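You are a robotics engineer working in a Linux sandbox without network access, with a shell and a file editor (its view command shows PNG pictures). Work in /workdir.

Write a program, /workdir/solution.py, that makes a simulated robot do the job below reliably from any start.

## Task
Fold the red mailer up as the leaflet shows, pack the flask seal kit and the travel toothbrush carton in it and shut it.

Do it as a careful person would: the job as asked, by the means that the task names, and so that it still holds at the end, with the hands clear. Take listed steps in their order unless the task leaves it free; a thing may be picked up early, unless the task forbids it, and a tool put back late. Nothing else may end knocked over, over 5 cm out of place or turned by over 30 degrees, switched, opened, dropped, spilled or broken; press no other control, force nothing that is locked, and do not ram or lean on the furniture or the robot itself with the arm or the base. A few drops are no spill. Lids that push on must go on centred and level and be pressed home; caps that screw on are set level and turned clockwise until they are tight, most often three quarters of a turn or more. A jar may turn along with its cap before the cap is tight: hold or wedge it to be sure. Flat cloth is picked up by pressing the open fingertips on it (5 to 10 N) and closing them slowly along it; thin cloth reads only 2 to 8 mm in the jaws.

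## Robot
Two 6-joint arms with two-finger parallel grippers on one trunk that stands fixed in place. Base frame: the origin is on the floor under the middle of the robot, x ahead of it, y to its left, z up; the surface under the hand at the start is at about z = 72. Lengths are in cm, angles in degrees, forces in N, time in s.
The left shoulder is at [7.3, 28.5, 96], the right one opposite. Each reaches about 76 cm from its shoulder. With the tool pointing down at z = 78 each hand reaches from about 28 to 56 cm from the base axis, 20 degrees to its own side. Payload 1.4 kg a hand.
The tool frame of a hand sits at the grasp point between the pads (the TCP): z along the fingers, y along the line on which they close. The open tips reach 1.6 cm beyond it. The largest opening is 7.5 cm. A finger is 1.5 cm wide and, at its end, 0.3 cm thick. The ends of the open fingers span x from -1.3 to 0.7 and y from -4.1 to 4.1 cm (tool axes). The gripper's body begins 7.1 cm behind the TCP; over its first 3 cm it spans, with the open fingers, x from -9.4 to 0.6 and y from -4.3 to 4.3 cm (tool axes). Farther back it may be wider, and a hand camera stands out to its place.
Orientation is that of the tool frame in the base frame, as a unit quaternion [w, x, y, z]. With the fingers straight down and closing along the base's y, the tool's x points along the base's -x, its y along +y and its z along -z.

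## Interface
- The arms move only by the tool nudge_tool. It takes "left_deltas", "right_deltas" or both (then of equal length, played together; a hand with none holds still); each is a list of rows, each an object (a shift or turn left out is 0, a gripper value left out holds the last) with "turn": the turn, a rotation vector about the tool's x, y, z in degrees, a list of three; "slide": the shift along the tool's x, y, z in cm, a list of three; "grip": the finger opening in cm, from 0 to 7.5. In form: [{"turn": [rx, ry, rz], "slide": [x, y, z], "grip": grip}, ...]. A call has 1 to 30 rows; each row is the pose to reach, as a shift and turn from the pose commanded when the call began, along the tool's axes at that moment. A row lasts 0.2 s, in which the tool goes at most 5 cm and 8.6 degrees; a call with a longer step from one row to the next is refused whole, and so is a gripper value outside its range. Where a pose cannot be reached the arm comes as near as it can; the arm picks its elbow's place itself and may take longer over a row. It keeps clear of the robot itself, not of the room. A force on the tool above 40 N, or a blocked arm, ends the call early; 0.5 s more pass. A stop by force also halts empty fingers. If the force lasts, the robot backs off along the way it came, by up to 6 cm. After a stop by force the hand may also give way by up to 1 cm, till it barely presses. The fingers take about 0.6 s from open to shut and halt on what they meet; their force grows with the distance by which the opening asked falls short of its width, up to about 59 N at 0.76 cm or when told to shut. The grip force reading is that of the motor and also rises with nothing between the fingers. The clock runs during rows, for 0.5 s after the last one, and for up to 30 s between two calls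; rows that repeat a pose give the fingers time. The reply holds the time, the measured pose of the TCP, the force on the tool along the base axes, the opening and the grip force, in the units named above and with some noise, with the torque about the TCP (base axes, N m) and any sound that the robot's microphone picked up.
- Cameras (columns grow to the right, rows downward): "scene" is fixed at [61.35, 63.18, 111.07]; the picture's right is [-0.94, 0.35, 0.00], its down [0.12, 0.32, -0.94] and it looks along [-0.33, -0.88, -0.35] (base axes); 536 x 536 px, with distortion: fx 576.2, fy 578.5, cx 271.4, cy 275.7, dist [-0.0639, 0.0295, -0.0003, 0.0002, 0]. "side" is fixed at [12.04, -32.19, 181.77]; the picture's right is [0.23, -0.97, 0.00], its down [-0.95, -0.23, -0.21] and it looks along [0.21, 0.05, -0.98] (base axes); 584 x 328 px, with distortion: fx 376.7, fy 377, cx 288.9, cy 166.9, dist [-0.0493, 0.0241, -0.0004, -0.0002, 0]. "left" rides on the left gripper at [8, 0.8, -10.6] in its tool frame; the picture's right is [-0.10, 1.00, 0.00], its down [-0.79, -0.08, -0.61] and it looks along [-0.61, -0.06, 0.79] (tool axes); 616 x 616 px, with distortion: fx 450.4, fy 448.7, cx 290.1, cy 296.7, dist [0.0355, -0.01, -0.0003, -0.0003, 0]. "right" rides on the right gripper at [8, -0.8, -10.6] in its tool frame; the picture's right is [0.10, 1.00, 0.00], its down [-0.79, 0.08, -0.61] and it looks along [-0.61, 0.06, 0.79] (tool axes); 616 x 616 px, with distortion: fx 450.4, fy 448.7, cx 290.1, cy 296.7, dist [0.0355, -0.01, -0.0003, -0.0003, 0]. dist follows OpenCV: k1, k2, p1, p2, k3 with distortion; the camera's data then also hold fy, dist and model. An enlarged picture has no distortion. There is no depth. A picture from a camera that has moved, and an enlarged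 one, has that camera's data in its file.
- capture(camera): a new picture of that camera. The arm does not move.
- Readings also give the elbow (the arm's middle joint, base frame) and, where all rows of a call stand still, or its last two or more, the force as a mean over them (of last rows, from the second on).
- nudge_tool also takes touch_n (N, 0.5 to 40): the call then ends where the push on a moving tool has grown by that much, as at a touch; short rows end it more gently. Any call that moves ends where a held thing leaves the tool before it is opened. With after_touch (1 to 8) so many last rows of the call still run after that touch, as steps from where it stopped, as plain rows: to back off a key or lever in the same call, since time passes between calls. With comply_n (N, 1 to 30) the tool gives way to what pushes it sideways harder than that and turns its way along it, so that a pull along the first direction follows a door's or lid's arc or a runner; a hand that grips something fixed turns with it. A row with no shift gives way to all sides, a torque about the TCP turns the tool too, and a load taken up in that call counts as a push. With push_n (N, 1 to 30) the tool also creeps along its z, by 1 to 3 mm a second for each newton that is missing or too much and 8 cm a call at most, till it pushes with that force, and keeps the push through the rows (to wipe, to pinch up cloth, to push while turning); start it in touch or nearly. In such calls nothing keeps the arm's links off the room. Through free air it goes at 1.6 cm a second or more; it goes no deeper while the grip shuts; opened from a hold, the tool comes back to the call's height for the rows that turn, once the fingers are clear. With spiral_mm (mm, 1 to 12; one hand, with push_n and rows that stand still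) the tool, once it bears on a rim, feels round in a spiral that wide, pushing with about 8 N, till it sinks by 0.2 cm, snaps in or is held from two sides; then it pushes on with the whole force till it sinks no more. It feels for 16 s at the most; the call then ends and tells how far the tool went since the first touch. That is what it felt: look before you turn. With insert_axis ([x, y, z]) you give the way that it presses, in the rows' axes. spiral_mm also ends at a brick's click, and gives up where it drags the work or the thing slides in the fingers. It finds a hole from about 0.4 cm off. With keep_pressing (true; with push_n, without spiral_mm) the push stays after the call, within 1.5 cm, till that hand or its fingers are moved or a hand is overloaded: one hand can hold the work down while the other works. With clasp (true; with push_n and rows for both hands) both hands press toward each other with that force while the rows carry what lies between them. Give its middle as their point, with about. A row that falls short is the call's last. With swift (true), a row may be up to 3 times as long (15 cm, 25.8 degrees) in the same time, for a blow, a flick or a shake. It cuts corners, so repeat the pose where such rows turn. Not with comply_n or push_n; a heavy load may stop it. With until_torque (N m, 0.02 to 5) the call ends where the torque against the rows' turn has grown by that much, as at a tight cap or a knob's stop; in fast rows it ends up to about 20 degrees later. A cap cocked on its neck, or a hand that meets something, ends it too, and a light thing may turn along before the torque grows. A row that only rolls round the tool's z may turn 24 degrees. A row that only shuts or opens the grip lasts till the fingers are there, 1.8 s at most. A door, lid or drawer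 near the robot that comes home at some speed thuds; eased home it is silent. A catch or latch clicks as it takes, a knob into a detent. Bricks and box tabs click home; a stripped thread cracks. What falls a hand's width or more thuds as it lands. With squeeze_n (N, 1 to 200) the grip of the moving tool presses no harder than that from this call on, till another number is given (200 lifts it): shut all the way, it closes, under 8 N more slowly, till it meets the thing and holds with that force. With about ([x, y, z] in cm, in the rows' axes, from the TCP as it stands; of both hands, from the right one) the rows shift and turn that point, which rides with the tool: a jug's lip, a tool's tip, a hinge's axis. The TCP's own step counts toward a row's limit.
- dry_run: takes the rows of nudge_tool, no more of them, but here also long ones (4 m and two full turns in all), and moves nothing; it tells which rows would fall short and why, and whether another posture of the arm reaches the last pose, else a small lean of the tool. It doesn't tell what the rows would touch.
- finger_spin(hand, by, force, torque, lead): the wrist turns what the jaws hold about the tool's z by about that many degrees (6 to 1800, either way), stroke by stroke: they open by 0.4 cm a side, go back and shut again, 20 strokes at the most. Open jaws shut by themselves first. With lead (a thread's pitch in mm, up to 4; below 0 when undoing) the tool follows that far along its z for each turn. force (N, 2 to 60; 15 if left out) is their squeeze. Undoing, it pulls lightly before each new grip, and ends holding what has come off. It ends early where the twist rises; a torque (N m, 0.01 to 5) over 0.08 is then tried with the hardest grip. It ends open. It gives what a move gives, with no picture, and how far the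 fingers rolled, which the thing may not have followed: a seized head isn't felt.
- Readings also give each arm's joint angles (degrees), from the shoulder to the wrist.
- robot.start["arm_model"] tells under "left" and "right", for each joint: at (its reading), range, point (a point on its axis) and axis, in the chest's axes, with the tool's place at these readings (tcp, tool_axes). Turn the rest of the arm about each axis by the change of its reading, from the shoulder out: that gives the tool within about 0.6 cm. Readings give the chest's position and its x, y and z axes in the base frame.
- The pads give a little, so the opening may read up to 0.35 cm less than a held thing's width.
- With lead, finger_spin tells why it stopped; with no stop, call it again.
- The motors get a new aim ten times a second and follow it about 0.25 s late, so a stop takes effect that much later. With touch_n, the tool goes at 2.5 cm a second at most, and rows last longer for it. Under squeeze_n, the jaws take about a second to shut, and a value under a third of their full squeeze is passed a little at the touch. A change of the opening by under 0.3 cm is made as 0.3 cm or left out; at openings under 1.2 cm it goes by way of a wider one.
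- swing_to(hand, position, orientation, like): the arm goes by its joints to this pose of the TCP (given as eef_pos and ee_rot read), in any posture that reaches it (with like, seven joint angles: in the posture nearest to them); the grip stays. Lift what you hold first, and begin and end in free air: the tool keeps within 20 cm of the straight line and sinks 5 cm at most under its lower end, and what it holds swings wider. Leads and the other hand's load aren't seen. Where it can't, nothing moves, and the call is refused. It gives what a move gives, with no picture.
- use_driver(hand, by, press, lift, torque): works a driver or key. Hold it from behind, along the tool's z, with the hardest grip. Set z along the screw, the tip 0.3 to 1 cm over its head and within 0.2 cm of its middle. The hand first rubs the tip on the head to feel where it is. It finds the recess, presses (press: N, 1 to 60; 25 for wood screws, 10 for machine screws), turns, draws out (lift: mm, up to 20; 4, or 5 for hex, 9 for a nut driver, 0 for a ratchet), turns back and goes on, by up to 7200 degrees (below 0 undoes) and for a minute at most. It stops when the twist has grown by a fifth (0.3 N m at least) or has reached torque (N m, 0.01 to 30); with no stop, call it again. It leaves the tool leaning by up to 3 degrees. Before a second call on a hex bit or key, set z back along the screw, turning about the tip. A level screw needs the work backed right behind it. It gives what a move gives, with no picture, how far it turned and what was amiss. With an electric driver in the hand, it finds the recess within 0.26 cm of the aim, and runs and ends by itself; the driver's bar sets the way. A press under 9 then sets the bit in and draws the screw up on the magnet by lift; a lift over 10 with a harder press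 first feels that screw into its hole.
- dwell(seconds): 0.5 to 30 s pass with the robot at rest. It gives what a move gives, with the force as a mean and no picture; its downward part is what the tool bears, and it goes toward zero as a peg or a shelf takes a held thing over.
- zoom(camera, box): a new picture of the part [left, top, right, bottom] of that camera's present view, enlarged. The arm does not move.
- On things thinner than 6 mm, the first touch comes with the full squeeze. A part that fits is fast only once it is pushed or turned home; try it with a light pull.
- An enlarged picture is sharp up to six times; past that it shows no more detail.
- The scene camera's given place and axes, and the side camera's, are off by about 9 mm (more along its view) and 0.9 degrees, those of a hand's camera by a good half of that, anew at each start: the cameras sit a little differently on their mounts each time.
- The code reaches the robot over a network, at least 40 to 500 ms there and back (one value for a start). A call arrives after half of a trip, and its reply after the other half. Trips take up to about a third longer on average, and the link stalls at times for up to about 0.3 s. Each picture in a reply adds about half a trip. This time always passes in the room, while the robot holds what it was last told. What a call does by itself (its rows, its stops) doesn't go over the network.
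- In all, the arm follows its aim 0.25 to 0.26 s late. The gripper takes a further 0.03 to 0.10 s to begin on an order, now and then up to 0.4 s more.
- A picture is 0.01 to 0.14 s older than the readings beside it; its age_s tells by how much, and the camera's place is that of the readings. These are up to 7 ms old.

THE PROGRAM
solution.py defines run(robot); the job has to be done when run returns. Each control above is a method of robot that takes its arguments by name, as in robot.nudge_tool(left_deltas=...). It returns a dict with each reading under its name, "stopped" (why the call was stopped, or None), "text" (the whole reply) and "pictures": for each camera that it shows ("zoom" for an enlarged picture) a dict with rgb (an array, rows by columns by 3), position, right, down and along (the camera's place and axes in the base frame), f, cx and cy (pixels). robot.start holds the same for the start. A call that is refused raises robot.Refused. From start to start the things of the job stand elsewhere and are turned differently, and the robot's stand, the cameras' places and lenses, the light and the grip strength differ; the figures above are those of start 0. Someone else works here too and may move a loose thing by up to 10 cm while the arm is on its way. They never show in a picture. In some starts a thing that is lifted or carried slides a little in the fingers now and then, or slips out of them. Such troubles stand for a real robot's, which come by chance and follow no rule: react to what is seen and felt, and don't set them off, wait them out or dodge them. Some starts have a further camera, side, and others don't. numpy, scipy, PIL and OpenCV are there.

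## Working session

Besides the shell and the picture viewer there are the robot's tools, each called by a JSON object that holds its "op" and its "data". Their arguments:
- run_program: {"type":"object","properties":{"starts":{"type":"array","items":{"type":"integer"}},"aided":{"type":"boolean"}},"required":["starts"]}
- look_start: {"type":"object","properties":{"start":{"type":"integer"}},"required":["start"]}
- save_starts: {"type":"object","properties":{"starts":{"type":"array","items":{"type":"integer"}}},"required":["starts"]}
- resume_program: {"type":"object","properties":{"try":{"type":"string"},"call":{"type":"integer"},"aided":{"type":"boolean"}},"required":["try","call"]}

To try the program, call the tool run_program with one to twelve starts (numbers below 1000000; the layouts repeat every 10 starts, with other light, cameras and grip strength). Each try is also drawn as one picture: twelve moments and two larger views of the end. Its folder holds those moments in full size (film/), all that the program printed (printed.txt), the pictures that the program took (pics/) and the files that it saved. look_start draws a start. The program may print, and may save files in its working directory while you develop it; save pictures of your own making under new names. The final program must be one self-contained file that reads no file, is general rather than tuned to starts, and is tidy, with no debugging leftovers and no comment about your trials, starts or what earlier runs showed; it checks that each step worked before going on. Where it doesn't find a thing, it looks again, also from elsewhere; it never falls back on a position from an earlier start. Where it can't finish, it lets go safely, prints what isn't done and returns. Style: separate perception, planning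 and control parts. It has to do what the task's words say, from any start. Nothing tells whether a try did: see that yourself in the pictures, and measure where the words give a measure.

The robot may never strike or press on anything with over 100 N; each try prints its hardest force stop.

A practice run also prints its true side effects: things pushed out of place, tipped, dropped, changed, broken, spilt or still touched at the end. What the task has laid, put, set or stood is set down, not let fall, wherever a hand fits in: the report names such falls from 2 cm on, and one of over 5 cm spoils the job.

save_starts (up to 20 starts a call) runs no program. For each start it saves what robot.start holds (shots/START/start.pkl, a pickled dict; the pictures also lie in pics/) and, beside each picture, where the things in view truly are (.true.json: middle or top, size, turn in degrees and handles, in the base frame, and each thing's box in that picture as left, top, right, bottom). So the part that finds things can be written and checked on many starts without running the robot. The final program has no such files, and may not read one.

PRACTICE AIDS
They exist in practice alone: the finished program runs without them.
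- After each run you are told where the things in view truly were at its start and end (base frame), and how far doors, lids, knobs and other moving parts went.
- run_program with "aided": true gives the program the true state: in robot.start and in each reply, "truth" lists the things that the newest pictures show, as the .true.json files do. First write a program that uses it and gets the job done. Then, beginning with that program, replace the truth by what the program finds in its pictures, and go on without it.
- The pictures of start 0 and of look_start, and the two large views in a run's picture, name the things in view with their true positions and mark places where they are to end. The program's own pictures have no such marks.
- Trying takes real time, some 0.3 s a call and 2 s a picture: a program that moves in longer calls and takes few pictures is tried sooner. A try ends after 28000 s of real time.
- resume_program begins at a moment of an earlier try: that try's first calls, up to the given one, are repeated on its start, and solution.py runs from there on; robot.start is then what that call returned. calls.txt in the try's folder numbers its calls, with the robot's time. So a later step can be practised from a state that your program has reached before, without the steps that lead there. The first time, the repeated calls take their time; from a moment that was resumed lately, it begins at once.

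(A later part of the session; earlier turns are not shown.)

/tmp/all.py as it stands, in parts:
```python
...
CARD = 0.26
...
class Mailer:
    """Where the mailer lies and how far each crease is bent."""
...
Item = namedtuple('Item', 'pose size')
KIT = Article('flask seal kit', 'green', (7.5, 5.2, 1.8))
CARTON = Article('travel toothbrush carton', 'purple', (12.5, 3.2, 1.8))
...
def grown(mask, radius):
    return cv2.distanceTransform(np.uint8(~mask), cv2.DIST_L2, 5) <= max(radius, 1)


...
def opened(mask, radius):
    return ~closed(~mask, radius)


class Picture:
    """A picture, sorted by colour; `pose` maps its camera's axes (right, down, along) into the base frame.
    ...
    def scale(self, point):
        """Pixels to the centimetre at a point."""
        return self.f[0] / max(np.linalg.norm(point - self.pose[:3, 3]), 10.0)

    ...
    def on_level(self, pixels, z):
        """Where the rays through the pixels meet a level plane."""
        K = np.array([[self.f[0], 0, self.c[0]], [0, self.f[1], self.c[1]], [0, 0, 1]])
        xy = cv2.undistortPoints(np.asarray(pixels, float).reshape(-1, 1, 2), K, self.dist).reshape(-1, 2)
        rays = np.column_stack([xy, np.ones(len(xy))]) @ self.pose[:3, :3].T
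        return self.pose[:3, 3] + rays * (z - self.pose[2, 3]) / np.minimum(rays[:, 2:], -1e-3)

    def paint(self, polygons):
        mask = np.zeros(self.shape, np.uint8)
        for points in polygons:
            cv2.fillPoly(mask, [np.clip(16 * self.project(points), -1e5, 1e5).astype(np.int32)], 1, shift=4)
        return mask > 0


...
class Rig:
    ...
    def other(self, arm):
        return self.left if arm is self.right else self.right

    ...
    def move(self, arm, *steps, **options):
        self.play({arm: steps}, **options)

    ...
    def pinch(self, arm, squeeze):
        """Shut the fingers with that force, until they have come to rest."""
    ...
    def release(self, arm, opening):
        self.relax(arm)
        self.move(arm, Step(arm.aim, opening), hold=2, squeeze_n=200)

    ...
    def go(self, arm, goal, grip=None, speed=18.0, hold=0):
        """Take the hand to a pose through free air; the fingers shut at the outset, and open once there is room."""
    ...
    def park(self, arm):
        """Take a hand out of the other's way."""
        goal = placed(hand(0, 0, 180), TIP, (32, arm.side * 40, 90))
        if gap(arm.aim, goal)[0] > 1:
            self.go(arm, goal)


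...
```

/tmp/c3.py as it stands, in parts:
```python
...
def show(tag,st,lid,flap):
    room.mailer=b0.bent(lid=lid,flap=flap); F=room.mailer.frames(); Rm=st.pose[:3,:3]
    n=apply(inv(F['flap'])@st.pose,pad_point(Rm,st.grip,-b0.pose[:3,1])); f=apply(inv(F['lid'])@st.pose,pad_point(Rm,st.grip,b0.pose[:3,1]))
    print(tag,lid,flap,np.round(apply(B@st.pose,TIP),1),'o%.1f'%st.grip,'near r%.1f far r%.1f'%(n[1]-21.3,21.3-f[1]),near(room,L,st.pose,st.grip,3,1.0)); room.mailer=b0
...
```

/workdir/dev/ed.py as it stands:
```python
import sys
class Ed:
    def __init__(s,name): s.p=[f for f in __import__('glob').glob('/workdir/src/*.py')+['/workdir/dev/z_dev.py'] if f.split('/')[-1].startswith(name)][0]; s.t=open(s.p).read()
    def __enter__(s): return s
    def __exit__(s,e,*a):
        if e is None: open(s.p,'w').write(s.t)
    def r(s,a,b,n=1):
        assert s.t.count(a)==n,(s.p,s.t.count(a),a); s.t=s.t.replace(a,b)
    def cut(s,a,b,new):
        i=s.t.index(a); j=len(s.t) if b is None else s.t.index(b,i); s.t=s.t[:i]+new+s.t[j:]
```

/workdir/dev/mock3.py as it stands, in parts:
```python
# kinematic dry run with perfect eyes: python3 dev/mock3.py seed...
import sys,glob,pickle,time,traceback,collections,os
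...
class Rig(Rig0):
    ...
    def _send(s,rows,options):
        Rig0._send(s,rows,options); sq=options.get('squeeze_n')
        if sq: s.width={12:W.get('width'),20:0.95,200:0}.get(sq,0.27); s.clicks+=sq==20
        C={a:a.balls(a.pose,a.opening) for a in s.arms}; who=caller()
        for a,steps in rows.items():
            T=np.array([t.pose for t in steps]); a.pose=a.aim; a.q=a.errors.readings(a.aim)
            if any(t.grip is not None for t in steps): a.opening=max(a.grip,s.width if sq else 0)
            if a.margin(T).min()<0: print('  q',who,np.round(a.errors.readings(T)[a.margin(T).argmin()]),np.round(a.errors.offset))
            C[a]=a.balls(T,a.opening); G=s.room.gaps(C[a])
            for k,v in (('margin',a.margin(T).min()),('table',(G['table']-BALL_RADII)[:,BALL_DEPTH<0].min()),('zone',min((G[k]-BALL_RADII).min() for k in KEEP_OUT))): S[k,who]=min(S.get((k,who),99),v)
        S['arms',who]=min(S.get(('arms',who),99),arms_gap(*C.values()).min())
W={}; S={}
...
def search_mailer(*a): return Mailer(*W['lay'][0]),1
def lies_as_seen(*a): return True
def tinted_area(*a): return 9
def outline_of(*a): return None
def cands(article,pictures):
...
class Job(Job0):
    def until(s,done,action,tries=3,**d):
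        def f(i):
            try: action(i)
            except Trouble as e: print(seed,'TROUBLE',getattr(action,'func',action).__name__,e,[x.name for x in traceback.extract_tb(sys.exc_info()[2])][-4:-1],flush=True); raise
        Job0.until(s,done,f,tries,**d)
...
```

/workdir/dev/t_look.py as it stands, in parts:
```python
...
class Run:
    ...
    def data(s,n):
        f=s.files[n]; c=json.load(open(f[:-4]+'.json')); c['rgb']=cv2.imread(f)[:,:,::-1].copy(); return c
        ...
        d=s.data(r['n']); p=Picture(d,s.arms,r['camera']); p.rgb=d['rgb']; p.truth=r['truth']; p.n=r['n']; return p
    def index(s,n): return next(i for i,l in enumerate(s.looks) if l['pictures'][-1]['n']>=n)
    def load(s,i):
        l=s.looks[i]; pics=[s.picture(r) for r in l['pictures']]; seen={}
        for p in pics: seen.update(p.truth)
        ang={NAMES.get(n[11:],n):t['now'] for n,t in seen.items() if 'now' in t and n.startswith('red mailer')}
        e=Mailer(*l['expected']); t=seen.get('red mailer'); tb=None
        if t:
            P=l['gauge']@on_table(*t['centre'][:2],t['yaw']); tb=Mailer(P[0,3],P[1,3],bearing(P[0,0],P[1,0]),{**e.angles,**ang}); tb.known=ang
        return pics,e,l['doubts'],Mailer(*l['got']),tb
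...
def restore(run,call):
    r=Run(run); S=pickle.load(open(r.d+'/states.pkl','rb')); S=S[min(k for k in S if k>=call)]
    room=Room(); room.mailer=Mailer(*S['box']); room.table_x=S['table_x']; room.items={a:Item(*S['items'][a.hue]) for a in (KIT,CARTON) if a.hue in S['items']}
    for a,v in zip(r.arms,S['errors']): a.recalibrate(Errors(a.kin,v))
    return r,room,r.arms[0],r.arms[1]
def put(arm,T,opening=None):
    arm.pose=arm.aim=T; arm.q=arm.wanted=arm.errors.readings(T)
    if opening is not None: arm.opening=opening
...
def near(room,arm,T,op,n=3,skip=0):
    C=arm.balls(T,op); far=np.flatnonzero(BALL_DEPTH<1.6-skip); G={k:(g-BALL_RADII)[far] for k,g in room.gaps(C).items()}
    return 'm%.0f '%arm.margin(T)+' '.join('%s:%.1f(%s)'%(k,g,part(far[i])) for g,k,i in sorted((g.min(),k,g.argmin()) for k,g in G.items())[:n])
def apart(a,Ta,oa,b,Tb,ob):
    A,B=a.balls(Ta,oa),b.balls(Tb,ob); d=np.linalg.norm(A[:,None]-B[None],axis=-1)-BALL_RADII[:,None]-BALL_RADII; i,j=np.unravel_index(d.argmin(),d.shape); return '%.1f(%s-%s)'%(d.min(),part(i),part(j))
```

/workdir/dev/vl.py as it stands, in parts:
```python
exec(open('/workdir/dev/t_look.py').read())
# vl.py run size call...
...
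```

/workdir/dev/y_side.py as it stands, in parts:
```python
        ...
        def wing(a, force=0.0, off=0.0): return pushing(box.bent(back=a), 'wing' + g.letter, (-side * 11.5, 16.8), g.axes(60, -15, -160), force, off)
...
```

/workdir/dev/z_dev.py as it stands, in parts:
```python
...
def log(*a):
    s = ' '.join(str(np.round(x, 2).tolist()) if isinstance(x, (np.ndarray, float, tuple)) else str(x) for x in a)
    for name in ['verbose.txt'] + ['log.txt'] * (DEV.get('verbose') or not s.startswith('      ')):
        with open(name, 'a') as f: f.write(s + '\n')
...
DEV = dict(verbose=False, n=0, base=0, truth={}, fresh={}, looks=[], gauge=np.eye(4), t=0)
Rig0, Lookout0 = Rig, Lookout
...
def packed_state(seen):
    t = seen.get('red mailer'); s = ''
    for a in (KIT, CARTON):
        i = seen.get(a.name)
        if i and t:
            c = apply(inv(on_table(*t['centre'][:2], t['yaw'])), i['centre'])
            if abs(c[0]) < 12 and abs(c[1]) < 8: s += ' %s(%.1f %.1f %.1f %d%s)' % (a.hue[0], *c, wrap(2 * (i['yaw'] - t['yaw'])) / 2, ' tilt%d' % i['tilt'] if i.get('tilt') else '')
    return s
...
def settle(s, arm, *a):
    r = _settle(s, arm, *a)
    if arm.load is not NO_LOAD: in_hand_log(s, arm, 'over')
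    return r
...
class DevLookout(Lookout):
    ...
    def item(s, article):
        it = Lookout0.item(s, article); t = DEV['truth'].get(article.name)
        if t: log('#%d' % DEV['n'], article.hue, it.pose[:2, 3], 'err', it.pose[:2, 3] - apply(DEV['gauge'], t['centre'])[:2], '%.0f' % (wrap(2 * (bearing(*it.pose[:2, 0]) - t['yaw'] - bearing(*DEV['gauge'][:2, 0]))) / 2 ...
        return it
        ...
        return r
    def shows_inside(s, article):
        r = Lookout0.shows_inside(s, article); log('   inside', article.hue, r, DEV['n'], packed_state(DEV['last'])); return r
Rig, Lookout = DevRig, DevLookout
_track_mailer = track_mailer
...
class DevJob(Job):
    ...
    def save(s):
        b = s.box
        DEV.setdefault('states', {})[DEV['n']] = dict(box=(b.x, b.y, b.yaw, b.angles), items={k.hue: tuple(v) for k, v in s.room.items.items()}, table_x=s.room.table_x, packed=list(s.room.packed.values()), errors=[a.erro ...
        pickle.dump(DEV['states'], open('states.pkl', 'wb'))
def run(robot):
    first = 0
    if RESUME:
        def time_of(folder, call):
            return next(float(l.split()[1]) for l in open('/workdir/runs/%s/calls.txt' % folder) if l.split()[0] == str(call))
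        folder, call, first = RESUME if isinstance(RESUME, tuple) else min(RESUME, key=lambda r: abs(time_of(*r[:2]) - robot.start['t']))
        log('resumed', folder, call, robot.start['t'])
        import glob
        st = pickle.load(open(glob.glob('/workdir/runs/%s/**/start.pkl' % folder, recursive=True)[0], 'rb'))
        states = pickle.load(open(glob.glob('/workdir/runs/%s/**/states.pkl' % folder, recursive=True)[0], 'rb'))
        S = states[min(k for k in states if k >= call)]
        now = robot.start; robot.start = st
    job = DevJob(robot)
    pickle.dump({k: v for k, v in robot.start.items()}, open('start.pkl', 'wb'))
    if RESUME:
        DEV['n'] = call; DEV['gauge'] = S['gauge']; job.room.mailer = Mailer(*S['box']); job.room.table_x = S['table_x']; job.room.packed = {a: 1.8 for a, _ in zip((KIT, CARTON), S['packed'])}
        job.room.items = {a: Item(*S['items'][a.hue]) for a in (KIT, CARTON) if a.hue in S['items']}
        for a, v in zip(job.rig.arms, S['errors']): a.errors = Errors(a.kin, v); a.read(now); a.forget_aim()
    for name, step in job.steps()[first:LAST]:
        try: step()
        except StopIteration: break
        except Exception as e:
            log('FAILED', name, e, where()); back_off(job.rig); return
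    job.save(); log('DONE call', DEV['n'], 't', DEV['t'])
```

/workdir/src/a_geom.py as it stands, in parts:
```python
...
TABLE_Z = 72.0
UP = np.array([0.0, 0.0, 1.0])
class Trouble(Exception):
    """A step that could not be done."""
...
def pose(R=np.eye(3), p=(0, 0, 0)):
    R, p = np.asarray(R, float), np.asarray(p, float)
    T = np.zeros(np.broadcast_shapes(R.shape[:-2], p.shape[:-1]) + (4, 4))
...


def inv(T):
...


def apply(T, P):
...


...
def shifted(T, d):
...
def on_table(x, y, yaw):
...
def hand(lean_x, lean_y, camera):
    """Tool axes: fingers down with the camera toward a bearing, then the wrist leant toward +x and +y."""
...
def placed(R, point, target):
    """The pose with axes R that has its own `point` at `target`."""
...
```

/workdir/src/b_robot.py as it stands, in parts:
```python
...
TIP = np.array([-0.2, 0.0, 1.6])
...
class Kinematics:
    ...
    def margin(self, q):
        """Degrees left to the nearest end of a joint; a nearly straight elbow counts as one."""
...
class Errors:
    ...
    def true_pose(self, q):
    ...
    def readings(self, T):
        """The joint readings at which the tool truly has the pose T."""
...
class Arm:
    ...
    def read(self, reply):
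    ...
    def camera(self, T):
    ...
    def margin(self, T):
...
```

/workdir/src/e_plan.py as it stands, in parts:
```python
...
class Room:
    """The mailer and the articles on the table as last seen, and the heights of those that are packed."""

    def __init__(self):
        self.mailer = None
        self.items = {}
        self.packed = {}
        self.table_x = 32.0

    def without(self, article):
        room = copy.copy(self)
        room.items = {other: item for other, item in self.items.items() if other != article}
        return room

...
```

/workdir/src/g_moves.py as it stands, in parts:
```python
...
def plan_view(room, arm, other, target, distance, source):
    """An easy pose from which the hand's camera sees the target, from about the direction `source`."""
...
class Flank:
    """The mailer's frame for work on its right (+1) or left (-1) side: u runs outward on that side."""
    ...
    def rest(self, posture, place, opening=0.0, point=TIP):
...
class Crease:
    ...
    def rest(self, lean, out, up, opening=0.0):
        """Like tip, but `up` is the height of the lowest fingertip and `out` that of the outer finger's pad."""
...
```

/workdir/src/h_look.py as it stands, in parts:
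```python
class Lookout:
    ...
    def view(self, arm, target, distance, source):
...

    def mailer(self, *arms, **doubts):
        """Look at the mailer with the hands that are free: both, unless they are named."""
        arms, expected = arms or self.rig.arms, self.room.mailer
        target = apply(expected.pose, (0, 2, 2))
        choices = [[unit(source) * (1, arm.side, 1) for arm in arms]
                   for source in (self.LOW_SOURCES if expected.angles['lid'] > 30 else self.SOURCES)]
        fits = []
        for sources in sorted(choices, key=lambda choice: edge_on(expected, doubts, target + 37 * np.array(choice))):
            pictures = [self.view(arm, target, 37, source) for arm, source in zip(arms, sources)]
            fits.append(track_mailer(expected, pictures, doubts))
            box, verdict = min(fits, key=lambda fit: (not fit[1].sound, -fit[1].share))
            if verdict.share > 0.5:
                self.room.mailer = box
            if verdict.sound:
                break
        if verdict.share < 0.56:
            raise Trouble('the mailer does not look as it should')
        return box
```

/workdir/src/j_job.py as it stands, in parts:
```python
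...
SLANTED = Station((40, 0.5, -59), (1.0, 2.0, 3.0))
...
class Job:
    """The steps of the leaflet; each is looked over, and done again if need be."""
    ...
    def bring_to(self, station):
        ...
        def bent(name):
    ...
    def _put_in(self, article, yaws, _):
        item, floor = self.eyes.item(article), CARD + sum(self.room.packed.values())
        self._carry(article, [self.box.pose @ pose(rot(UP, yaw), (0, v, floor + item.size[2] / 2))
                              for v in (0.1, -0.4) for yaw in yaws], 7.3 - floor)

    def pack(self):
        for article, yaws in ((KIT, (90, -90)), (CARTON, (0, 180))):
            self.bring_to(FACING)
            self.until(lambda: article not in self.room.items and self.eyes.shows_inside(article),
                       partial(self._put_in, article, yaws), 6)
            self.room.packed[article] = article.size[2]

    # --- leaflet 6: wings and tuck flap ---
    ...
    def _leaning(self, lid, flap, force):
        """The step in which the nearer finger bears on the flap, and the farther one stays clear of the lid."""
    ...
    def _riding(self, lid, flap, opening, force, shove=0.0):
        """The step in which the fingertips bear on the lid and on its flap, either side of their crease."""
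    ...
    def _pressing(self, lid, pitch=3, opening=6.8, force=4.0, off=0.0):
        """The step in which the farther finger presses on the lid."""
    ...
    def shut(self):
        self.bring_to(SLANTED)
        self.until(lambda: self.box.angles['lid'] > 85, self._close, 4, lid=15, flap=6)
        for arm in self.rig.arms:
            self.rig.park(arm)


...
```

```bash
cd /workdir; cat > /tmp/e.py <<'EOF'
exec(open('dev/ed.py').read())
with Ed('d_') as e:
    e.cut("def tinted_area(", "def lies_as_seen", '''def tinted(article, picture, item):
    """Where the article's colour shows within the outline of an item."""
    return opened(picture.tints[article.hue], 2) & picture.paint([outline_of(item, picture)])


def tinted_area(article, picture, item):
    return tinted(article, picture, item).sum() / picture.scale(item.pose[:3, 3]) ** 2


def place_inside(article, picture, box, height):
    """Where, in the open mailer's frame, the article's colour shows at that height; None if it does not."""
    inside = Item(shifted(box.pose, 3 * UP), (18.5, 10, 1))
    if tinted_area(article, picture, inside) < 6:
        return None
    pixels = np.argwhere(tinted(article, picture, inside))[:, ::-1]
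    points = apply(inv(box.pose), picture.on_level(pixels, TABLE_Z + height))
    return np.percentile(points[:, :2], (2, 98), axis=0).mean(0)


''')
with Ed('h_') as e:
    e.cut("    def shows_inside(", "    def mailer(", '''    def inside(self, article):
        """Where the article lies in the open mailer; None if it is not there."""
        box = self.room.mailer
        picture = self.view(self.rig.left, apply(box.pose, (0, 0, 2)), 31, box.pose[:3, :3] @ (-0.1, -0.3, 1))
        return place_inside(article, picture, box, self.room.floor(article) + article.size[2] / 2)

''')
with Ed('e_') as e:
    e.r('''    """The mailer and the articles on the table as last seen, and the heights of those that are packed."""''',
        '''    """The mailer and the articles on the table as last seen, and the articles that are packed, lowest first."""''')
    e.r("self.packed = {}", "self.packed = []")
    e.r('''    def without(self, article):''', '''    def floor(self, article):
        """The height in the mailer on which the article lies, or is to lie."""
        return CARD + sum(other.size[2] for other in itertools.takewhile(lambda a: a != article, self.packed))

    def without(self, article):''')
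with Ed('j_') as e:
    e.r("self.eyes.item(article), CARD + sum(self.room.packed.values())", "self.eyes.item(article), self.room.floor(article)")
    e.r("self.eyes.shows_inside(article),", "self.eyes.inside(article) is not None,")
    e.r("            self.room.packed[article] = article.size[2]\n", '''            self.room.packed.append(article)

    def _is_centred(self):
        place = self.eyes.inside(CARTON)
        return place is None or abs(place[0]) < 1.3

    def _recentre(self, _):
        """Take the carton back to the middle: at a side wall it would be in the way of a wing."""
        rig, arm, place = self.rig, self.rig.left, self.eyes.inside(CARTON)
        if place is None:
            raise Trouble('the carton does not show in the mailer')

        def at(share, up):
            spot = (share * place[0], place[1], self.room.floor(CARTON) + 0.45 + up)
            return Flank(self.box, 1).rest((-20, -8, 180), spot, CARTON.size[1])

        rig.park(rig.right)
        arm.point = TIP
        rig.go(arm, at(0.5, 5), CARTON.size[1] + 1.4)
        lead = rig.settle(arm, at(0.5, 2), 0.2, 2)
        rig.move(arm, shifted(at(0.5, 0), lead), hold=1, speed=5)
        rig.pinch(arm, 9)
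        if abs(arm.opening - CARTON.size[1]) > 0.6:
            raise Trouble('the fingers have not closed across the carton')
        rig.move(arm, *[shifted(T, lead) for T in (at(0.5, 0.8), at(-0.5, 0.8), at(-0.5, 0))], hold=1, speed=4)
        rig.release(arm, arm.opening + 1.1)
        rig.move(arm, at(-0.5, 5))
''')
    e.r('''        self.bring_to(SLANTED)
''', '''        self.bring_to(SLANTED)
        with suppress(Trouble):
            self.until(self._is_centred, self._recentre, 2)
''')
with Ed('z_') as e:
    e.cut("    def shows_inside(s", "Rig, Lookout = DevRig", '''    def inside(s, article):
        r = Lookout0.inside(s, article); log('   inside', article.hue, r is not None, r, DEV['n'], packed_state(DEV['last'])); return r
''')
    e.r("packed=list(s.room.packed.values())", "packed=[a.hue for a in s.room.packed]")
    e.r("job.room.packed = {a: 1.8 for a, _ in zip((KIT, CARTON), S['packed'])}", "job.room.packed = [KIT, CARTON][:len(S['packed'])]")
s=open('dev/mock3.py').read()
s=s.replace("def outline_of(*a): return None","def place_inside(a,*_): return np.array([rng.choice([0,0,2.7,-2.7]),-0.5])").replace("{12:W.get('width'),","{9:3.2,12:W.get('width'),")
open('dev/mock3.py','w').write(s)
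EOF
python3 /tmp/e.py; cat > /tmp/t.py <<'EOF'
exec(open('dev/t_look.py').read())
import re
for run in ['98.%d'%s for s in range(40,50)]+['94.%d'%s for s in (30,31,32,34,35,36,37,38,39)]:
    r=Run(run); out=[]
    for l in open(r.d+'/log.txt'):
        m=re.match(r'   inside purple True (\d+) .* p\((\S+) (\S+)',l)
        if m:
            n=int(m[1]); i=r.index(n)-1; lk=r.looks[i]; rec=dict(lk['pictures'][0],n=n,camera='left')
            d=r.data(n); p0=r.picture(rec); L=r.arms[0]; L.pose=L.errors.true_pose(p0.q); L.opening=7.5; p=Picture(d,[L],'left')
            out.append(np.round(place_inside(CARTON,p,Mailer(*lk['got']),2.96)-(float(m[2]),float(m[3])),1))
    for i,lk in enumerate(r.looks):
        if abs(lk['got'][2]+59)<4 and lk['got'][3]['flap']>40 and lk['got'][3]['lid']<20:
            pics,e,_,got,tb=r.load(i)
            for p in pics:
                t=p.truth.get(CARTON.name); b=p.truth.get('red mailer')
                if t and b:
                    c=apply(inv(on_table(*b['centre'][:2],b['yaw'])),t['centre'])[:2]; x=place_inside(CARTON,p,got,2.96); out.append((p.arm.name[0],round(c[0],1).item(),None if x is None else np.round(x-c,1).tolist()))
    print(run,*out)
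EOF
python3 /tmp/t.py
```

```text
98.40 [-0.2  0. ] ('l', -0.5, [0.2, -0.1]) ('r', -0.5, [-1.0, 0.2])
98.41 [-0.3  0.1] ('l', -0.3, [0.3, -0.3]) ('r', -0.3, [-0.7, 0.1])
98.42 [0.7 0.2] ('l', -0.2, [1.6, -0.0]) ('r', -0.2, [0.3, 0.2])
98.43 [-0.2 -0. ] ('l', -2.4, [1.4, -0.0]) ('r', -2.4, [-1.0, 0.5])
98.44 [ 1. -0.] ('l', -0.1, [0.3, -0.1]) ('r', -0.1, [0.3, 0.2])
98.45 [0.7 0. ] ('l', -0.2, [0.1, -0.2]) ('r', -0.2, [0.3, 0.2])
98.46 [0.7 0.2] ('l', 2.6, [0.0, -0.0]) ('r', 2.6, [0.3, 0.3])
98.47 [-0.3  0.2] ('l', -0.0, [0.0, -0.1]) ('r', -0.0, [-1.2, 0.3])
98.48 [-0.2 -0.1] ('l', 0.1, [0.0, 0.0]) ('r', 0.1, [-1.2, 0.2])
98.49 [ 0.9 -0. ] ('l', -0.4, [1.7, 0.1]) ('r', -0.4, [0.3, 0.1])
94.30 [-0.2  0. ] ('l', -0.4, [0.3, -0.0]) ('r', -0.4, [-1.0, 0.1])
94.31 [-0.2 -0. ] ('l', 0.4, [-0.0, 0.1]) ('r', 0.4, [-0.9, 0.0])
94.32 [0.9 0.1] ('l', -0.1, [1.6, -0.1]) ('r', -0.1, [0.2, 0.2])
94.34 [0.8 0.1] ('l', -0.2, [1.8, -0.3]) ('r', -0.2, [0.4, 0.2])
94.35 [ 1.1 -0. ] ('l', -0.3, [1.5, -0.2]) ('r', -0.3, [0.3, 0.1])
94.36 [0.8 0.2] ('l', -0.1, [1.6, -0.1]) ('r', -0.1, [0.3, 0.3])
94.37 [-0.2 -0.1] ('l', 0.2, [-2.3, -0.4]) ('r', 0.2, [-0.8, 0.1])
94.38 [-0.2  0.1] ('l', -0.4, [0.2, -0.1]) ('r', -0.4, [-1.0, 0.2])
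94.39 [0.9 0.1] ('l', -0.3, [1.5, 0.0]) ('r', -0.3, [0.3, 0.2])
```

```bash
cd /workdir; cat > /tmp/e.py <<'EOF'
exec(open('dev/ed.py').read())
with Ed('d_') as e:
    e.cut("def place_inside(", "def lies_as_seen", '''def place_inside(article, picture, box, height):
    """The middle of an article that lies at that height in the open mailer, in the mailer's frame; None if none does.

    Its colour stops short of one end, so what is not red next to that colour counts too.
    """
    inside = Item(shifted(box.pose, 3 * UP), (18.5, 10, 1))
    if tinted_area(article, picture, inside) < 6:
        return None
    colour, scale = tinted(article, picture, inside), picture.scale(box.pose[:3, 3])
    whole = colour | opened(~picture.red & ~picture.hidden, 0.35 * scale) & grown(colour, 1.6 * scale)
    colour, whole = (apply(inv(box.pose), picture.on_level(np.argwhere(mask)[:, ::-1], TABLE_Z + height))
                     for mask in (colour, whole))
    v = np.percentile(colour[:, 1], (2, 98)).mean()
    return np.array([np.percentile(whole[np.abs(whole[:, 1] - v) < 1.2, 0], (2, 98)).mean(), v])


''')
EOF
python3 /tmp/e.py; python3 /tmp/t.py
```

```text
98.40 [0.4 0. ] ('l', -0.5, [0.9, -0.1]) ('r', -0.5, [-0.5, 0.2])
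98.41 [0.2 0.1] ('l', -0.3, [1.0, -0.3]) ('r', -0.3, [-0.4, 0.1])
98.42 [0.1 0.2] ('l', -0.2, [0.9, -0.0]) ('r', -0.2, [-0.3, 0.2])
98.43 [ 0.4 -0. ] ('l', -2.4, [2.1, -0.0]) ('r', -2.4, [-0.6, 0.5])
98.44 [ 0.5 -0. ] ('l', -0.1, [0.3, -0.1]) ('r', -0.1, [-0.4, 0.2])
98.45 [0.1 0. ] ('l', -0.2, [0.1, -0.2]) ('r', -0.2, [-0.4, 0.2])
98.46 [0.2 0.2] ('l', 2.6, [0.0, -0.0]) ('r', 2.6, [-0.3, 0.3])
98.47 [0.2 0.2] ('l', -0.0, [0.6, -0.1]) ('r', -0.0, [-0.6, 0.3])
98.48 [ 0.3 -0.1] ('l', 0.1, [0.6, 0.0]) ('r', 0.1, [-0.5, 0.2])
98.49 [ 0.4 -0. ] ('l', -0.4, [1.1, 0.1]) ('r', -0.4, [-0.4, 0.1])
94.30 [0.3 0. ] ('l', -0.4, [0.9, -0.0]) ('r', -0.4, [-0.4, 0.1])
94.31 [ 0.3 -0. ] ('l', 0.4, [0.6, 0.1]) ('r', 0.4, [-0.4, 0.0])
94.32 [0.3 0.1] ('l', -0.1, [0.9, -0.1]) ('r', -0.1, [-0.5, 0.2])
94.34 [0.2 0.1] ('l', -0.2, [1.1, -0.3]) ('r', -0.2, [-0.2, 0.2])
94.35 [ 0.5 -0. ] ('l', -0.3, [0.8, -0.2]) ('r', -0.3, [-0.3, 0.1])
94.36 [0.3 0.2] ('l', -0.1, [0.9, -0.1]) ('r', -0.1, [-0.4, 0.3])
94.37 [ 0.3 -0.1] ('l', 0.2, [-2.6, -0.4]) ('r', 0.2, [-0.4, 0.1])
94.38 [0.3 0.1] ('l', -0.4, [0.9, -0.1]) ('r', -0.4, [-0.4, 0.2])
94.39 [0.4 0.1] ('l', -0.3, [0.8, 0.0]) ('r', -0.3, [-0.4, 0.2])
```

```bash
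cd /workdir; sed -i 's/box.pose\[:3, :3\] @ (-0.1, -0.3, 1))/box.pose[:3, :3] @ (0, -0.3, 1))/' src/h_look.py; cat > /tmp/t2.py <<'EOF'
exec(open('dev/t_look.py').read())
for run,call in (('98.46',543),('98.43',575),('98.43',495),('98.47',547),('98.47',463)):
    r,room,L,R=restore(run,call); box=room.mailer; lk=r.looks[r.index(call-3)]
    for a,(n,v,P,o) in zip(r.arms,lk['pictures'][-1]['arms']): put(a,P,o)
    for park in (0,1):
        if park: put(R,placed(hand(0,0,180),TIP,(32,-40,90)))
        T=plan_view(room,L,R,apply(box.pose,(0,0,2)),31,box.pose[:3,:3]@(0,-0.3,1))
        print(run,call,park,np.round(apply(inv(box.pose),L.camera(T)[:3,3]),1),near(room,L,T,7.5,1))
EOF
python3 /tmp/t2.py
```

```text
98.46 543 0 [ -8.6 -18.5  26.5] m13 flap:5.6(f7)
98.46 543 1 [ -8.6 -18.5  26.5] m13 flap:5.6(f7)
98.43 575 0 [ -7.1 -18.3  25.7] m9 flap:5.4(f7)
98.43 575 1 [ -7.1 -18.3  25.7] m9 flap:5.4(f7)
98.43 495 0 [-11.7 -13.2  27.2] m34 wingL:6.1(f7)
98.43 495 1 [ -4.4 -13.   29.5] m25 flap:5.0(f5)
98.47 547 0 [ -8.3 -18.4  25.6] m14 stand:5.6(f7)
98.47 547 1 [ -8.3 -18.4  25.6] m14 stand:5.6(f7)
98.47 463 0 [-13.2 -13.2  26.8] m36 wingL:5.7(f7)
98.47 463 1 [ -0.6 -18.2  27.1] m29 mast:5.1(arm2)
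```

```bash
cd /workdir; python3 dev/mock3.py 1 2 3 && dev/mk "RESUME=[('098_start46',543,7),('098_start43',575,7)]; LAST=9; VERBOSE=('_recentre',); SPY='scene'; ACTIONS=4"
```

```text
1 39s; 2 43s; 3 42s; 
margin look/go:3.4
table _carry:-0.7 _lift_side:0.4
zone _fold_ear/go:-1.0 _fold_ear:-0.9 _turn/go:0.4
arms _press_home:0.6 _press_home/go:1.2
```

{"op": "resume_program", "data": {"try": "098_start46", "call": 543, "aided": true}}

```text
start 46: the program ran to its end; ended at 1806 s after 116 calls; force stops 0; side effects: none; picture: runs/099_start46/film.png
truly, at the start (base frame, cm): red mailer middle [44.7, -3.1, 72.1], turned 180.0 degrees; flask seal kit middle [55.3, 23.2, 72.9], turned 89.0 degrees; red mailer inside top [44.7, -3.5, 72.3], turned 180.0 degrees; travel toothbrush carton middle [39.6, -40.7, 72.9], turned 108.0 degrees; red mailer right front ear middle [33.0, 5.1, 72.1], turned to -0.0 degrees (shut 90.0, open 0.0); red mailer right outer wall middle [31.7, -3.1, 72.1], turned to -0.0 degrees (shut 90.0, open 0.0); red mailer front wall middle [44.7, 5.2, 72.1], turned to 0.0 degrees (shut 90.0, open 0.0); red mailer right wall top middle [28.2, -3.1, 72.1], turned to -0.0 degrees (shut 90.0, open 0.0); red mailer right inner wall middle [24.8, -3.1, 72.1], turned to -0.0 degrees (shut 90.0, open 0.0); red mailer right lid wing middle [33.7, -19.5, 72.1], turned to 0.0 degrees (shut 90.0, open 0.0); red mailer right back ear middle [33.0, -11.2, 72.1], turned to 0.0 degrees (shut 90.0, open 0.0); red mailer back wall middle [44.7, -11.4, 72.1], turned to -0.0 degrees (shut 90.0, open 0.0); red mailer lid middle [44.7, -19.5, 72.1], turned to -0.0 degrees (shut 90.0, open 0.0); red mailer left front ear middle [56.5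, 5.0, 72.1], turned to -0.0 degrees (shut 90.0, open 0.0); red mailer tuck flap middle [44.7, -27.3, 72.1], turned to -0.0 degrees (shut 90.0, open 0.0); red mailer left outer wall middle [57.7, -3.1, 72.1], turned to -0.0 degrees (shut 90.0, open 0.0)
truly, at the end (base frame, cm): red mailer middle [42.3, 0.5, 72.1], turned -58.0 degrees; flask seal kit middle [42.3, 0.7, 73.2], turned 32.0 degrees; travel toothbrush carton middle [42.6, 0.9, 75.0], turned -58.0 degrees; red mailer left wall top middle [37.2, 8.6, 78.5], turned to 85.5 degrees (shut 90.0, open 0.0); red mailer left back ear middle [39.6, 10.1, 75.1], turned to 89.5 degrees (shut 90.0, open 0.0); red mailer left outer wall middle [37.1, 8.9, 75.3], turned to 89.6 degrees (shut 90.0, open 0.0); red mailer left inner wall middle [37.4, 8.3, 75.4], turned to 93.8 degrees (shut 90.0, open 0.0); red mailer left lid wing middle [37.8, 8.0, 75.9], turned to 89.1 degrees (shut 90.0, open 0.0); red mailer left front ear middle [34.8, 7.0, 75.2], turned to 89.4 degrees (shut 90.0, open 0.0); red mailer right front ear middle [44.9, -9.1, 75.2], turned to 89.4 degrees (shut 90.0, open 0.0); red mailer right wall top middle [47.4, -7.5, 78.5], turned to 84.8 degrees (shut 90.0, open 0.0); red mailer right outer wall middle [47.6, -7.8, 75.3], turned to 89.6 degrees (shut 90.0, open 0.0); red mailer right inner wall middle [47.2, -7.2, 75.4], turned to 94.5 degrees (shut 90.0, open 0.0); red mailer right lid wing middle [47.1, -6.8, 75.9], turned to 89.1 degrees (shut 90.0, open 0.0); leaflet middle [72.7, -43.6, 85.3], turned -93.0 degrees; red mailer front wall middle [37.9, -2.2, 75.3], turned to 89.2 degrees (shut 90.0, open 0.0)
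truly, parts that move: red mailer right front ear turns from 90 (shut) to 0 (open) degrees: -0 at the start, -16.9 to 142.3 on the way, 89.4 at the end; red mailer right outer wall turns from 90 (shut) to 0 (open) degrees: -0 at the start, -0 to 90.4 on the way, 89.6 at the end; red mailer front wall turns from 90 (shut) to 0 (open) degrees: 0 at the start, 0 to 144.1 on the way, 89.2 at the end; red mailer right wall top turns from 90 (shut) to 0 (open) degrees: -0 at the start, -0 to 95.4 on the way, 84.8 at the end; red mailer right inner wall turns from 90 (shut) to 0 (open) degrees: -0 at the start, -0 to 110.1 on the way, 94.5 at the end; red mailer right lid wing turns from 90 (shut) to 0 (open) degrees: 0 at the start, 0 to 143.7 on the way, 89.1 at the end; red mailer right back ear turns from 90 (shut) to 0 (open) degrees: 0 at the start, -26.8 to 144.5 on the way, 89.5 at the end; red mailer back wall turns from 90 (shut) to 0 (open) degrees: -0 at the start, -0 to 146.1 on the way, 91.2 at the end
```

{"op": "resume_program", "data": {"try": "098_start43", "call": 575, "aided": true}}

```text
start 43: the program ran to its end; ended at 1754 s after 75 calls; force stops 0; side effects: none; picture: runs/100_start43/film.png
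truly, at the start (base frame, cm): red mailer middle [45.6, -2.0, 72.1], turned -33.0 degrees; flask seal kit middle [36.4, 27.3, 72.9], turned 81.0 degrees; red mailer inside top [45.8, -1.6, 72.3], turned -33.0 degrees; travel toothbrush carton middle [45.0, -31.4, 72.9], turned 48.0 degrees; red mailer left wall top middle [31.8, 7.0, 72.1], turned to -0.0 degrees (shut 90.0, open 0.0); red mailer left inner wall middle [28.9, 8.8, 72.1], turned to -0.0 degrees (shut 90.0, open 0.0); red mailer left outer wall middle [34.7, 5.1, 72.1], turned to -0.0 degrees (shut 90.0, open 0.0); red mailer left back ear middle [40.2, 11.3, 72.1], turned to 0.0 degrees (shut 90.0, open 0.0); red mailer left front ear middle [31.3, -2.4, 72.1], turned to -0.0 degrees (shut 90.0, open 0.0); red mailer left lid wing middle [45.3, 17.8, 72.1], turned to 0.0 degrees (shut 90.0, open 0.0); red mailer back wall middle [50.1, 5.0, 72.1], turned to -0.0 degrees (shut 90.0, open 0.0); red mailer front wall middle [41.1, -8.9, 72.1], turned to 0.0 degrees (shut 90.0, open 0.0); red mailer lid middle [54.5, 11.9, 72.1], turned to -0.0 degrees (shut 90.0, open 0.0); red mailer tuck flap middle [58.8, 18.4, 72.1], turned to -0.0 degrees (shut 90.0, open 0.0); red mailer right back ear middle [59.9, -1.5, 72.1], turned to 0.0 degrees (shut 90.0, open 0.0); red mailer right outer wall middle [56.6, -9.0, 72.1], turned to -0.0 degrees (shut 90.0, open 0.0)
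truly, at the end (base frame, cm): red mailer middle [41.1, -0.2, 72.1], turned -60.0 degrees; flask seal kit middle [41.2, -0.1, 73.2], turned 30.0 degrees; red mailer inside top [41.4, 0.0, 72.3], turned -60.0 degrees; travel toothbrush carton middle [40.8, 0.1, 75.0], turned 122.0 degrees; red mailer left wall top middle [36.3, 8.0, 78.5], turned to 85.0 degrees (shut 90.0, open 0.0); red mailer left back ear middle [38.7, 9.4, 75.1], turned to 89.5 degrees (shut 90.0, open 0.0); red mailer left outer wall middle [36.1, 8.3, 75.3], turned to 89.6 degrees (shut 90.0, open 0.0); red mailer left inner wall middle [36.5, 7.7, 75.4], turned to 94.3 degrees (shut 90.0, open 0.0); red mailer left lid wing middle [36.8, 7.4, 75.9], turned to 89.1 degrees (shut 90.0, open 0.0); red mailer right front ear middle [43.4, -9.9, 75.2], turned to 89.4 degrees (shut 90.0, open 0.0); red mailer left front ear middle [33.8, 6.5, 75.2], turned to 89.4 degrees (shut 90.0, open 0.0); red mailer right wall top middle [45.9, -8.4, 78.5], turned to 85.4 degrees (shut 90.0, open 0.0); red mailer right outer wall middle [46.1, -8.7, 75.3], turned to 89.6 degrees (shut 90.0, open 0.0); red mailer right inner wall middle [45.7, -8.1, 75.4], turned to 94.0 degrees (shut 90.0, open 0.0); red mailer right lid wing middle [45.6, -7.7, 75.9], turned to 89.1 degrees (shut 90.0, open 0.0); red mailer right back ear middle [48.3, -7.0, 75.1], turned to 89.5 degrees (shut 90.0, open 0.0)
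truly, parts that move: red mailer left wall top turns from 90 (shut) to 0 (open) degrees: -0 at the start, -0 to 90.6 on the way, 85 at the end; red mailer left inner wall turns from 90 (shut) to 0 (open) degrees: -0 at the start, -0 to 111.2 on the way, 94.3 at the end; red mailer left outer wall turns from 90 (shut) to 0 (open) degrees: -0 at the start, -0 to 90.4 on the way, 89.6 at the end; red mailer left back ear turns from 90 (shut) to 0 (open) degrees: 0 at the start, -27.9 to 141.1 on the way, 89.5 at the end; red mailer left front ear turns from 90 (shut) to 0 (open) degrees: -0 at the start, -17.4 to 154 on the way, 89.4 at the end; red mailer left lid wing turns from 90 (shut) to 0 (open) degrees: 0 at the start, 0 to 147 on the way, 89.1 at the end; red mailer back wall turns from 90 (shut) to 0 (open) degrees: -0 at the start, -0 to 146.4 on the way, 91.2 at the end; red mailer front wall turns from 90 (shut) to 0 (open) degrees: 0 at the start, 0 to 144.2 on the way, 89.2 at the end
```

```bash
cd /workdir; cut -c1-130 runs/099_start46/log.txt; echo; cut -c1-130 runs/100_start43/log.txt
```

```text
resumed 098_start46 543 1550.3
   inside purple True [2.62, 0.09] 547  g(-0.2 0.1 1.2 -90) p(2.6 -0.5 3.0 -1 tilt8)
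== _recentre [] 0 call 547 t 1559.5
   inside purple True [2.63, 0.09] 549  g(-0.2 0.1 1.2 -90) p(2.6 -0.5 3.0 -1 tilt8)
      553 l at [1.2, 0.0, 4.8] aim [1.3, 0.1, 4.9] F [-1, 0, 1] o 4.58
      554 l at [1.3, -0.0, 4.4] aim [1.3, 0.1, 2.9] F [-3, -1, 8] o 4.58
          true (0.1 -0.1 -1)  back=89 beL=89 beR=89 front=90 feR=89 iL=94 iR=94 lid=-11 oL=90 oR=90 tL=86 tR=85  g(-0.2 0.1 1.2 -9
      556 l at [1.9, 0.0, 4.1] aim [1.3, 0.1, 2.9] F [-3, -1, 6] o 0.0
          true (0.6 1.6 1)  feL=89  g(-0.1 0.1 1.2 -90) p(2.6 0.0 3.0 -2)
TROUBLE the fingers have not closed across the carton logged:2430 _recentre:2175
#567  box 42.0 0.7 -57 err(-0.0 -0.0 1)    g(-0.1 0.1 1.2 -90) p(2.6 0.0 3.0 -2)
   inside purple True [2.9, 0.37] 569  g(-0.1 0.1 1.2 -90) p(2.6 0.0 3.0 -2)
== _recentre [] 1 call 569 t 1603.6
   inside purple True [2.9, 0.36] 571  g(-0.1 0.1 1.2 -90) p(2.6 0.0 3.0 -2)
      574 l at [1.3, 0.4, 4.9] aim [1.5, 0.4, 4.9] F [1, 0, 0] o 4.6
      575 l at [1.4, 0.4, 2.8] aim [1.5, 0.4, 2.9] F [0, 0, 1] o 4.6
          true (0.0 0.0 0)    g(-0.1 0.1 1.2 -90) p(2.6 -0.0 3.0 -3 tilt1)
      577 l at [1.4, 0.5, 2.8] aim [1.5, 0.4, 2.9] F [0, 0, 1] o 3.4
          true (0.0 0.0 0)    g(-0.1 0.1 1.2 -90) p(2.7 0.4 3.0 -5 tilt1)
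      580 l at [-1.5, 0.3, 3.0] aim [-1.5, 0.4, 2.9] F [0, 0, 1] o 3.22
          true (0.0 0.0 0)  wL=88  g(-0.2 0.1 1.2 -90) p(-0.2 0.5 3.2 -1 tilt5)
      582 l at [-1.5, 0.3, 3.0] aim [-1.5, 0.4, 2.9] F [0, 0, 1] o 3.22
          true (0.0 0.0 0)    g(-0.2 0.1 1.2 -90) p(-0.2 0.5 3.2 -1 tilt5)
      584 l at [-1.5, 0.4, 3.0] aim [-1.5, 0.4, 2.9] F [0, 0, 1] o 4.32
          true (0.0 0.0 0)    g(-0.2 0.1 1.2 -90) p(-0.2 0.5 3.0 0)
      586 l at [-1.4, 0.5, 7.9] aim [-1.5, 0.4, 7.9] F [5, 1, -2] o 4.32
          true (0.0 0.0 0)  flap=62 wR=85  g(-0.2 0.1 1.2 -90) p(-0.2 0.5 3.0 0)
#592  box 42.2 0.7 -57 err(0.1 0.1 -0)  wL=84/88  g(-0.2 0.1 1.2 -90) p(-0.2 0.5 3.0 0)
   inside purple True [0.07, 0.53] 595  g(-0.2 0.1 1.2 -90) p(-0.2 0.5 3.0 0)
== _close [] 0 call 595 t 1653.1
TROUBLE a pose is out of the right arm's reach logged:2430 _close:2277 hold_down:1633 go:1179
#615  box 41.7 0.8 -57 err(0.0 0.1 0)  lid=18/17 flap=66/67  g(-0.0 0.1 1.2 -90) p(-0.2 0.5 3.0 0)
== _close [] 1 call 615 t 1697.0
#648 _close box 41.8 0.6 -57 err(0.2 -0.0 0)  lid=70/70 flap=102/104 wR=85/89  g(-0.1 0.1 1.2 -90) p(-0.2 0.4 3.0 0)
#657  box 41.7 0.7 -57 err(0.0 -0.0 0)  lid=90/92 flap=88/88  g(-0.2 0.1 1.2 -90) p(-0.2 0.5 3.0 0)
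DONE call 659 t 1806.0

resumed 098_start43 575 1588.5
   inside purple True [-2.26, -0.18] 579  g(0.1 0.1 1.2 -90) p(-2.4 -0.8 3.0 8)
== _recentre [] 0 call 579 t 1597.5
   inside purple True [-2.26, -0.19] 581  g(0.1 0.1 1.2 -90) p(-2.4 -0.8 3.0 8)
      585 l at [-1.3, -0.1, 4.8] aim [-1.1, -0.2, 4.9] F [0, 0, 0] o 4.56
      586 l at [-1.1, -0.2, 5.0] aim [-1.0, -0.2, 5.1] F [-1, -1, 1] o 4.56
      587 l at [-1.1, -0.4, 2.9] aim [-1.0, -0.2, 3.1] F [-1, 1, 1] o 4.56
          true (0.1 -0.1 -0)  back=89 beL=89 front=90 feL=89 feR=89 iL=94 iR=94 lid=-9 oL=90 tL=85 tR=85 wL=87  g(0.1 0.1 1.2 -90)
      589 l at [-1.1, -0.4, 2.9] aim [-1.0, -0.2, 3.1] F [-2, 0, 1] o 3.38
          true (0.1 -0.1 -0)    g(-0.0 0.1 1.2 -90) p(-2.5 -0.3 3.0 6 tilt1)
      592 l at [1.1, -0.3, 3.1] aim [1.2, -0.2, 3.1] F [0, 2, 3] o 3.17
          true (0.1 -0.1 -0)  beR=89 oR=90  g(-0.0 0.1 1.2 -90) p(-0.3 -0.2 3.1 2 tilt5)
      594 l at [1.1, -0.3, 3.1] aim [1.2, -0.2, 3.1] F [0, 0, 2] o 3.17
          true (0.1 -0.1 -0)    g(-0.0 0.1 1.2 -90) p(-0.3 -0.2 3.1 2 tilt5)
      596 l at [1.1, -0.3, 3.0] aim [1.2, -0.2, 3.1] F [-2, 0, 1] o 4.26
          true (0.1 -0.1 -0)    g(-0.0 0.1 1.2 -90) p(-0.4 -0.0 3.0 2)
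      598 l at [1.1, -0.3, 7.9] aim [1.1, -0.2, 7.9] F [-5, -2, -1] o 4.26
          true (0.1 -0.1 -0)  flap=62 wR=84  g(-0.0 0.1 1.2 -90) p(-0.4 -0.0 3.0 2)
#604  box 40.4 0.5 -59 err(-0.1 0.2 0)    g(-0.0 0.1 1.2 -90) p(-0.4 -0.0 3.0 2)
   inside purple True [-0.15, 0.08] 607  g(-0.0 0.1 1.2 -90) p(-0.4 -0.0 3.0 2)
== _close [] 0 call 607 t 1645.0
#639 _close box 40.5 0.4 -59 err(0.0 0.1 0)  lid=66/67 flap=103/105  g(-0.0 0.1 1.2 -90) p(-0.4 -0.1 3.0 2)
#648  box 40.4 0.3 -59 err(0.1 0.0 0)  lid=90/91 flap=88/88  g(-0.0 0.1 1.2 -90) p(-0.4 -0.1 3.0 2)
DONE call 650 t 1754.1
```

```bash
cd /workdir; cat > /tmp/e.py <<'EOF'
exec(open('dev/ed.py').read())
with Ed('d_') as e:
    e.r('''"""The middle of an article that lies at that height in the open mailer, in the mailer's frame; None if none does.

    Its colour stops short of one end, so what is not red next to that colour counts too.
''','''"""The middle, in the open mailer's frame, of an article whose top is at that height; None if it does not show.

    Seen from the front, its far edge is the sharp one. Its colour stops short of one end, where a stripe follows.
''')
    e.r("v = np.percentile(colour[:, 1], (2, 98)).mean()","v = np.percentile(colour[:, 1], 99) - article.size[1] / 2")
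with Ed('h_') as e:
    e.r("self.room.floor(article) + article.size[2] / 2)","self.room.floor(article) + article.size[2])")
with Ed('j_') as e:
    e.r('''            self.until(self._is_centred, self._recentre, 2)
''','''            self.until(self._is_centred, self._recentre, 2)
        self.bring_to(SLANTED)
''')
EOF
python3 /tmp/e.py; cat > /tmp/t.py <<'EOF'
exec(open('dev/t_look.py').read())
import re
for run in ['99.46','100.43']+['98.%d'%s for s in range(40,50)]:
    r=Run(run); out=[]
    for l in open(r.d+'/log.txt'):
        m=re.match(r'   inside purple True (?:\[.*\] )?(\d+) .* p\((\S+) (\S+)',l)
        if m:
            n=int(m[1]); prev=[k for k in r.looks if k['pictures'][-1]['n']<n]
            if not prev: r0=Run('98.'+run[-2:]); prev=[k for k in r0.looks if k['pictures'][-1]['n']<n]
            lk=prev[-1]; off={'99.46':543,'100.43':575}.get(run,0)
            if n not in r.files: n-=off
            rec=dict(lk['pictures'][0],n=n,camera='left')
            d=r.data(n); p0=r.picture(rec); L=r.arms[0]; L.pose=L.errors.true_pose(p0.q); L.opening=7.5; p=Picture(d,[L],'left')
            out.append(np.round(place_inside(CARTON,p,Mailer(*lk['got']),3.86)-(float(m[2]),float(m[3])),1))
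    print(run,*out)
r,room,L,R=restore('99.46',595); box=room.mailer.bent(lid=44,flap=75)
for x in (39,40,41,42.2,43):
  for post in ((25,-6,-100),(25,-14,-100),(30,-14,-100),(20,-14,-100),(25,-20,-100),(25,-14,-85),(25,-14,-115)):
    room.mailer=b=box.at(x,0.7,-57); T=Flank(b,1).rest(post,(9.55,1.2,6.5)); job=Job.__new__(Job); job.room=room
    gaps=[apart(R,T,0,L,s.pose,s.grip) for s in (job._leaning(44,75,3),job._riding(44,120,4.35,3),job._riding(66,115,4.7,3),job._pressing(72,12,5.6))]
    if x in(40,42.2): print(x,post,np.round(R.errors.readings(shifted(T,2.5*UP))),'%.0f'%R.margin(shifted(T,2.5*UP)),near(room,R,T,0,2,1),min(gaps,key=lambda s:float(s.split('(')[0])))
EOF
python3 /tmp/t.py
```

```text
99.46 [-0.4  0.5] [-0.4  0.5] [-0.1  0.2] [-0.1  0.2] [-0.3 -0.1]
100.43 [-0.   0.4] [-0.   0.4] [-0.  -0.1]
98.40 [-0.1 -0.2]
98.41 [-0.  -0.2]
98.42 [-0.  -0.1]
98.43 [-0.1 -0.2]
98.44 [ 0.1 -0.2]
98.45 [-0.  -0.2]
98.46 [ 0.  -0.1]
98.47 [ 0.  -0.1]
98.48 [-0.2 -0.3]
98.49 [-0.  -0.2]
40 (25, -6, -100) [20. 63. 47. 70. 64. -2.] 18 m23 wingR:0.5(f1) topR:0.9(f1) 4.0(palm-f7)
40 (25, -14, -100) [19. 52. 68. 52. 62. -1.] 36 m40 wingR:0.4(f1) topR:0.8(f1) 3.8(palm-f7)
40 (30, -14, -100) [18. 55. 65. 54. 57. -3.] 34 m38 wingR:0.5(f1) topR:0.8(f1) 4.7(palm-f7)
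40 (20, -14, -100) [21. 50. 70. 50. 67.  1.] 38 m42 wingR:0.3(f1) lid:0.6(f5) 2.9(palm-f7)
40 (25, -20, -100) [19. 46. 79. 40. 61.  0.] 48 m49 wingR:0.4(f1) topR:0.8(f1) 3.8(palm-f7)
40 (25, -14, -85) [ 20.  51.  69.  52.  62. -15.] 36 m41 wingR:0.5(f1) topR:0.9(f1) 3.6(palm-f7)
40 (25, -14, -115) [18. 53. 68. 52. 62. 13.] 36 m40 wingR:0.4(f1) topR:0.8(f1) 4.1(cam-f7)
42.2 (25, -6, -100) [19. 76. 22. 82. 64. -3.] -3 m4 wingR:0.5(f1) topR:0.9(f1) 4.0(arm3-arm10)
42.2 (25, -14, -100) [18. 58. 56. 58. 62. -2.] 30 m33 wingR:0.4(f1) topR:0.8(f1) 3.8(palm-f7)
42.2 (30, -14, -100) [17. 61. 53. 61. 57. -4.] 27 m29 wingR:0.5(f1) topR:0.8(f1) 4.7(palm-f7)
42.2 (20, -14, -100) [20. 56. 59. 55. 67. -0.] 33 m36 wingR:0.3(f1) lid:0.6(f5) 2.9(palm-f7)
42.2 (25, -20, -100) [18. 51. 70. 45. 60. -1.] 43 m46 wingR:0.4(f1) topR:0.8(f1) 3.8(palm-f7)
42.2 (25, -14, -85) [ 20.  57.  57.  57.  62. -16.] 31 m34 wingR:0.5(f1) topR:0.9(f1) 3.6(palm-f7)
42.2 (25, -14, -115) [17. 59. 57. 57. 62. 12.] 31 m33 wingR:0.4(f1) topR:0.8(f1) 4.1(cam-f7)
```

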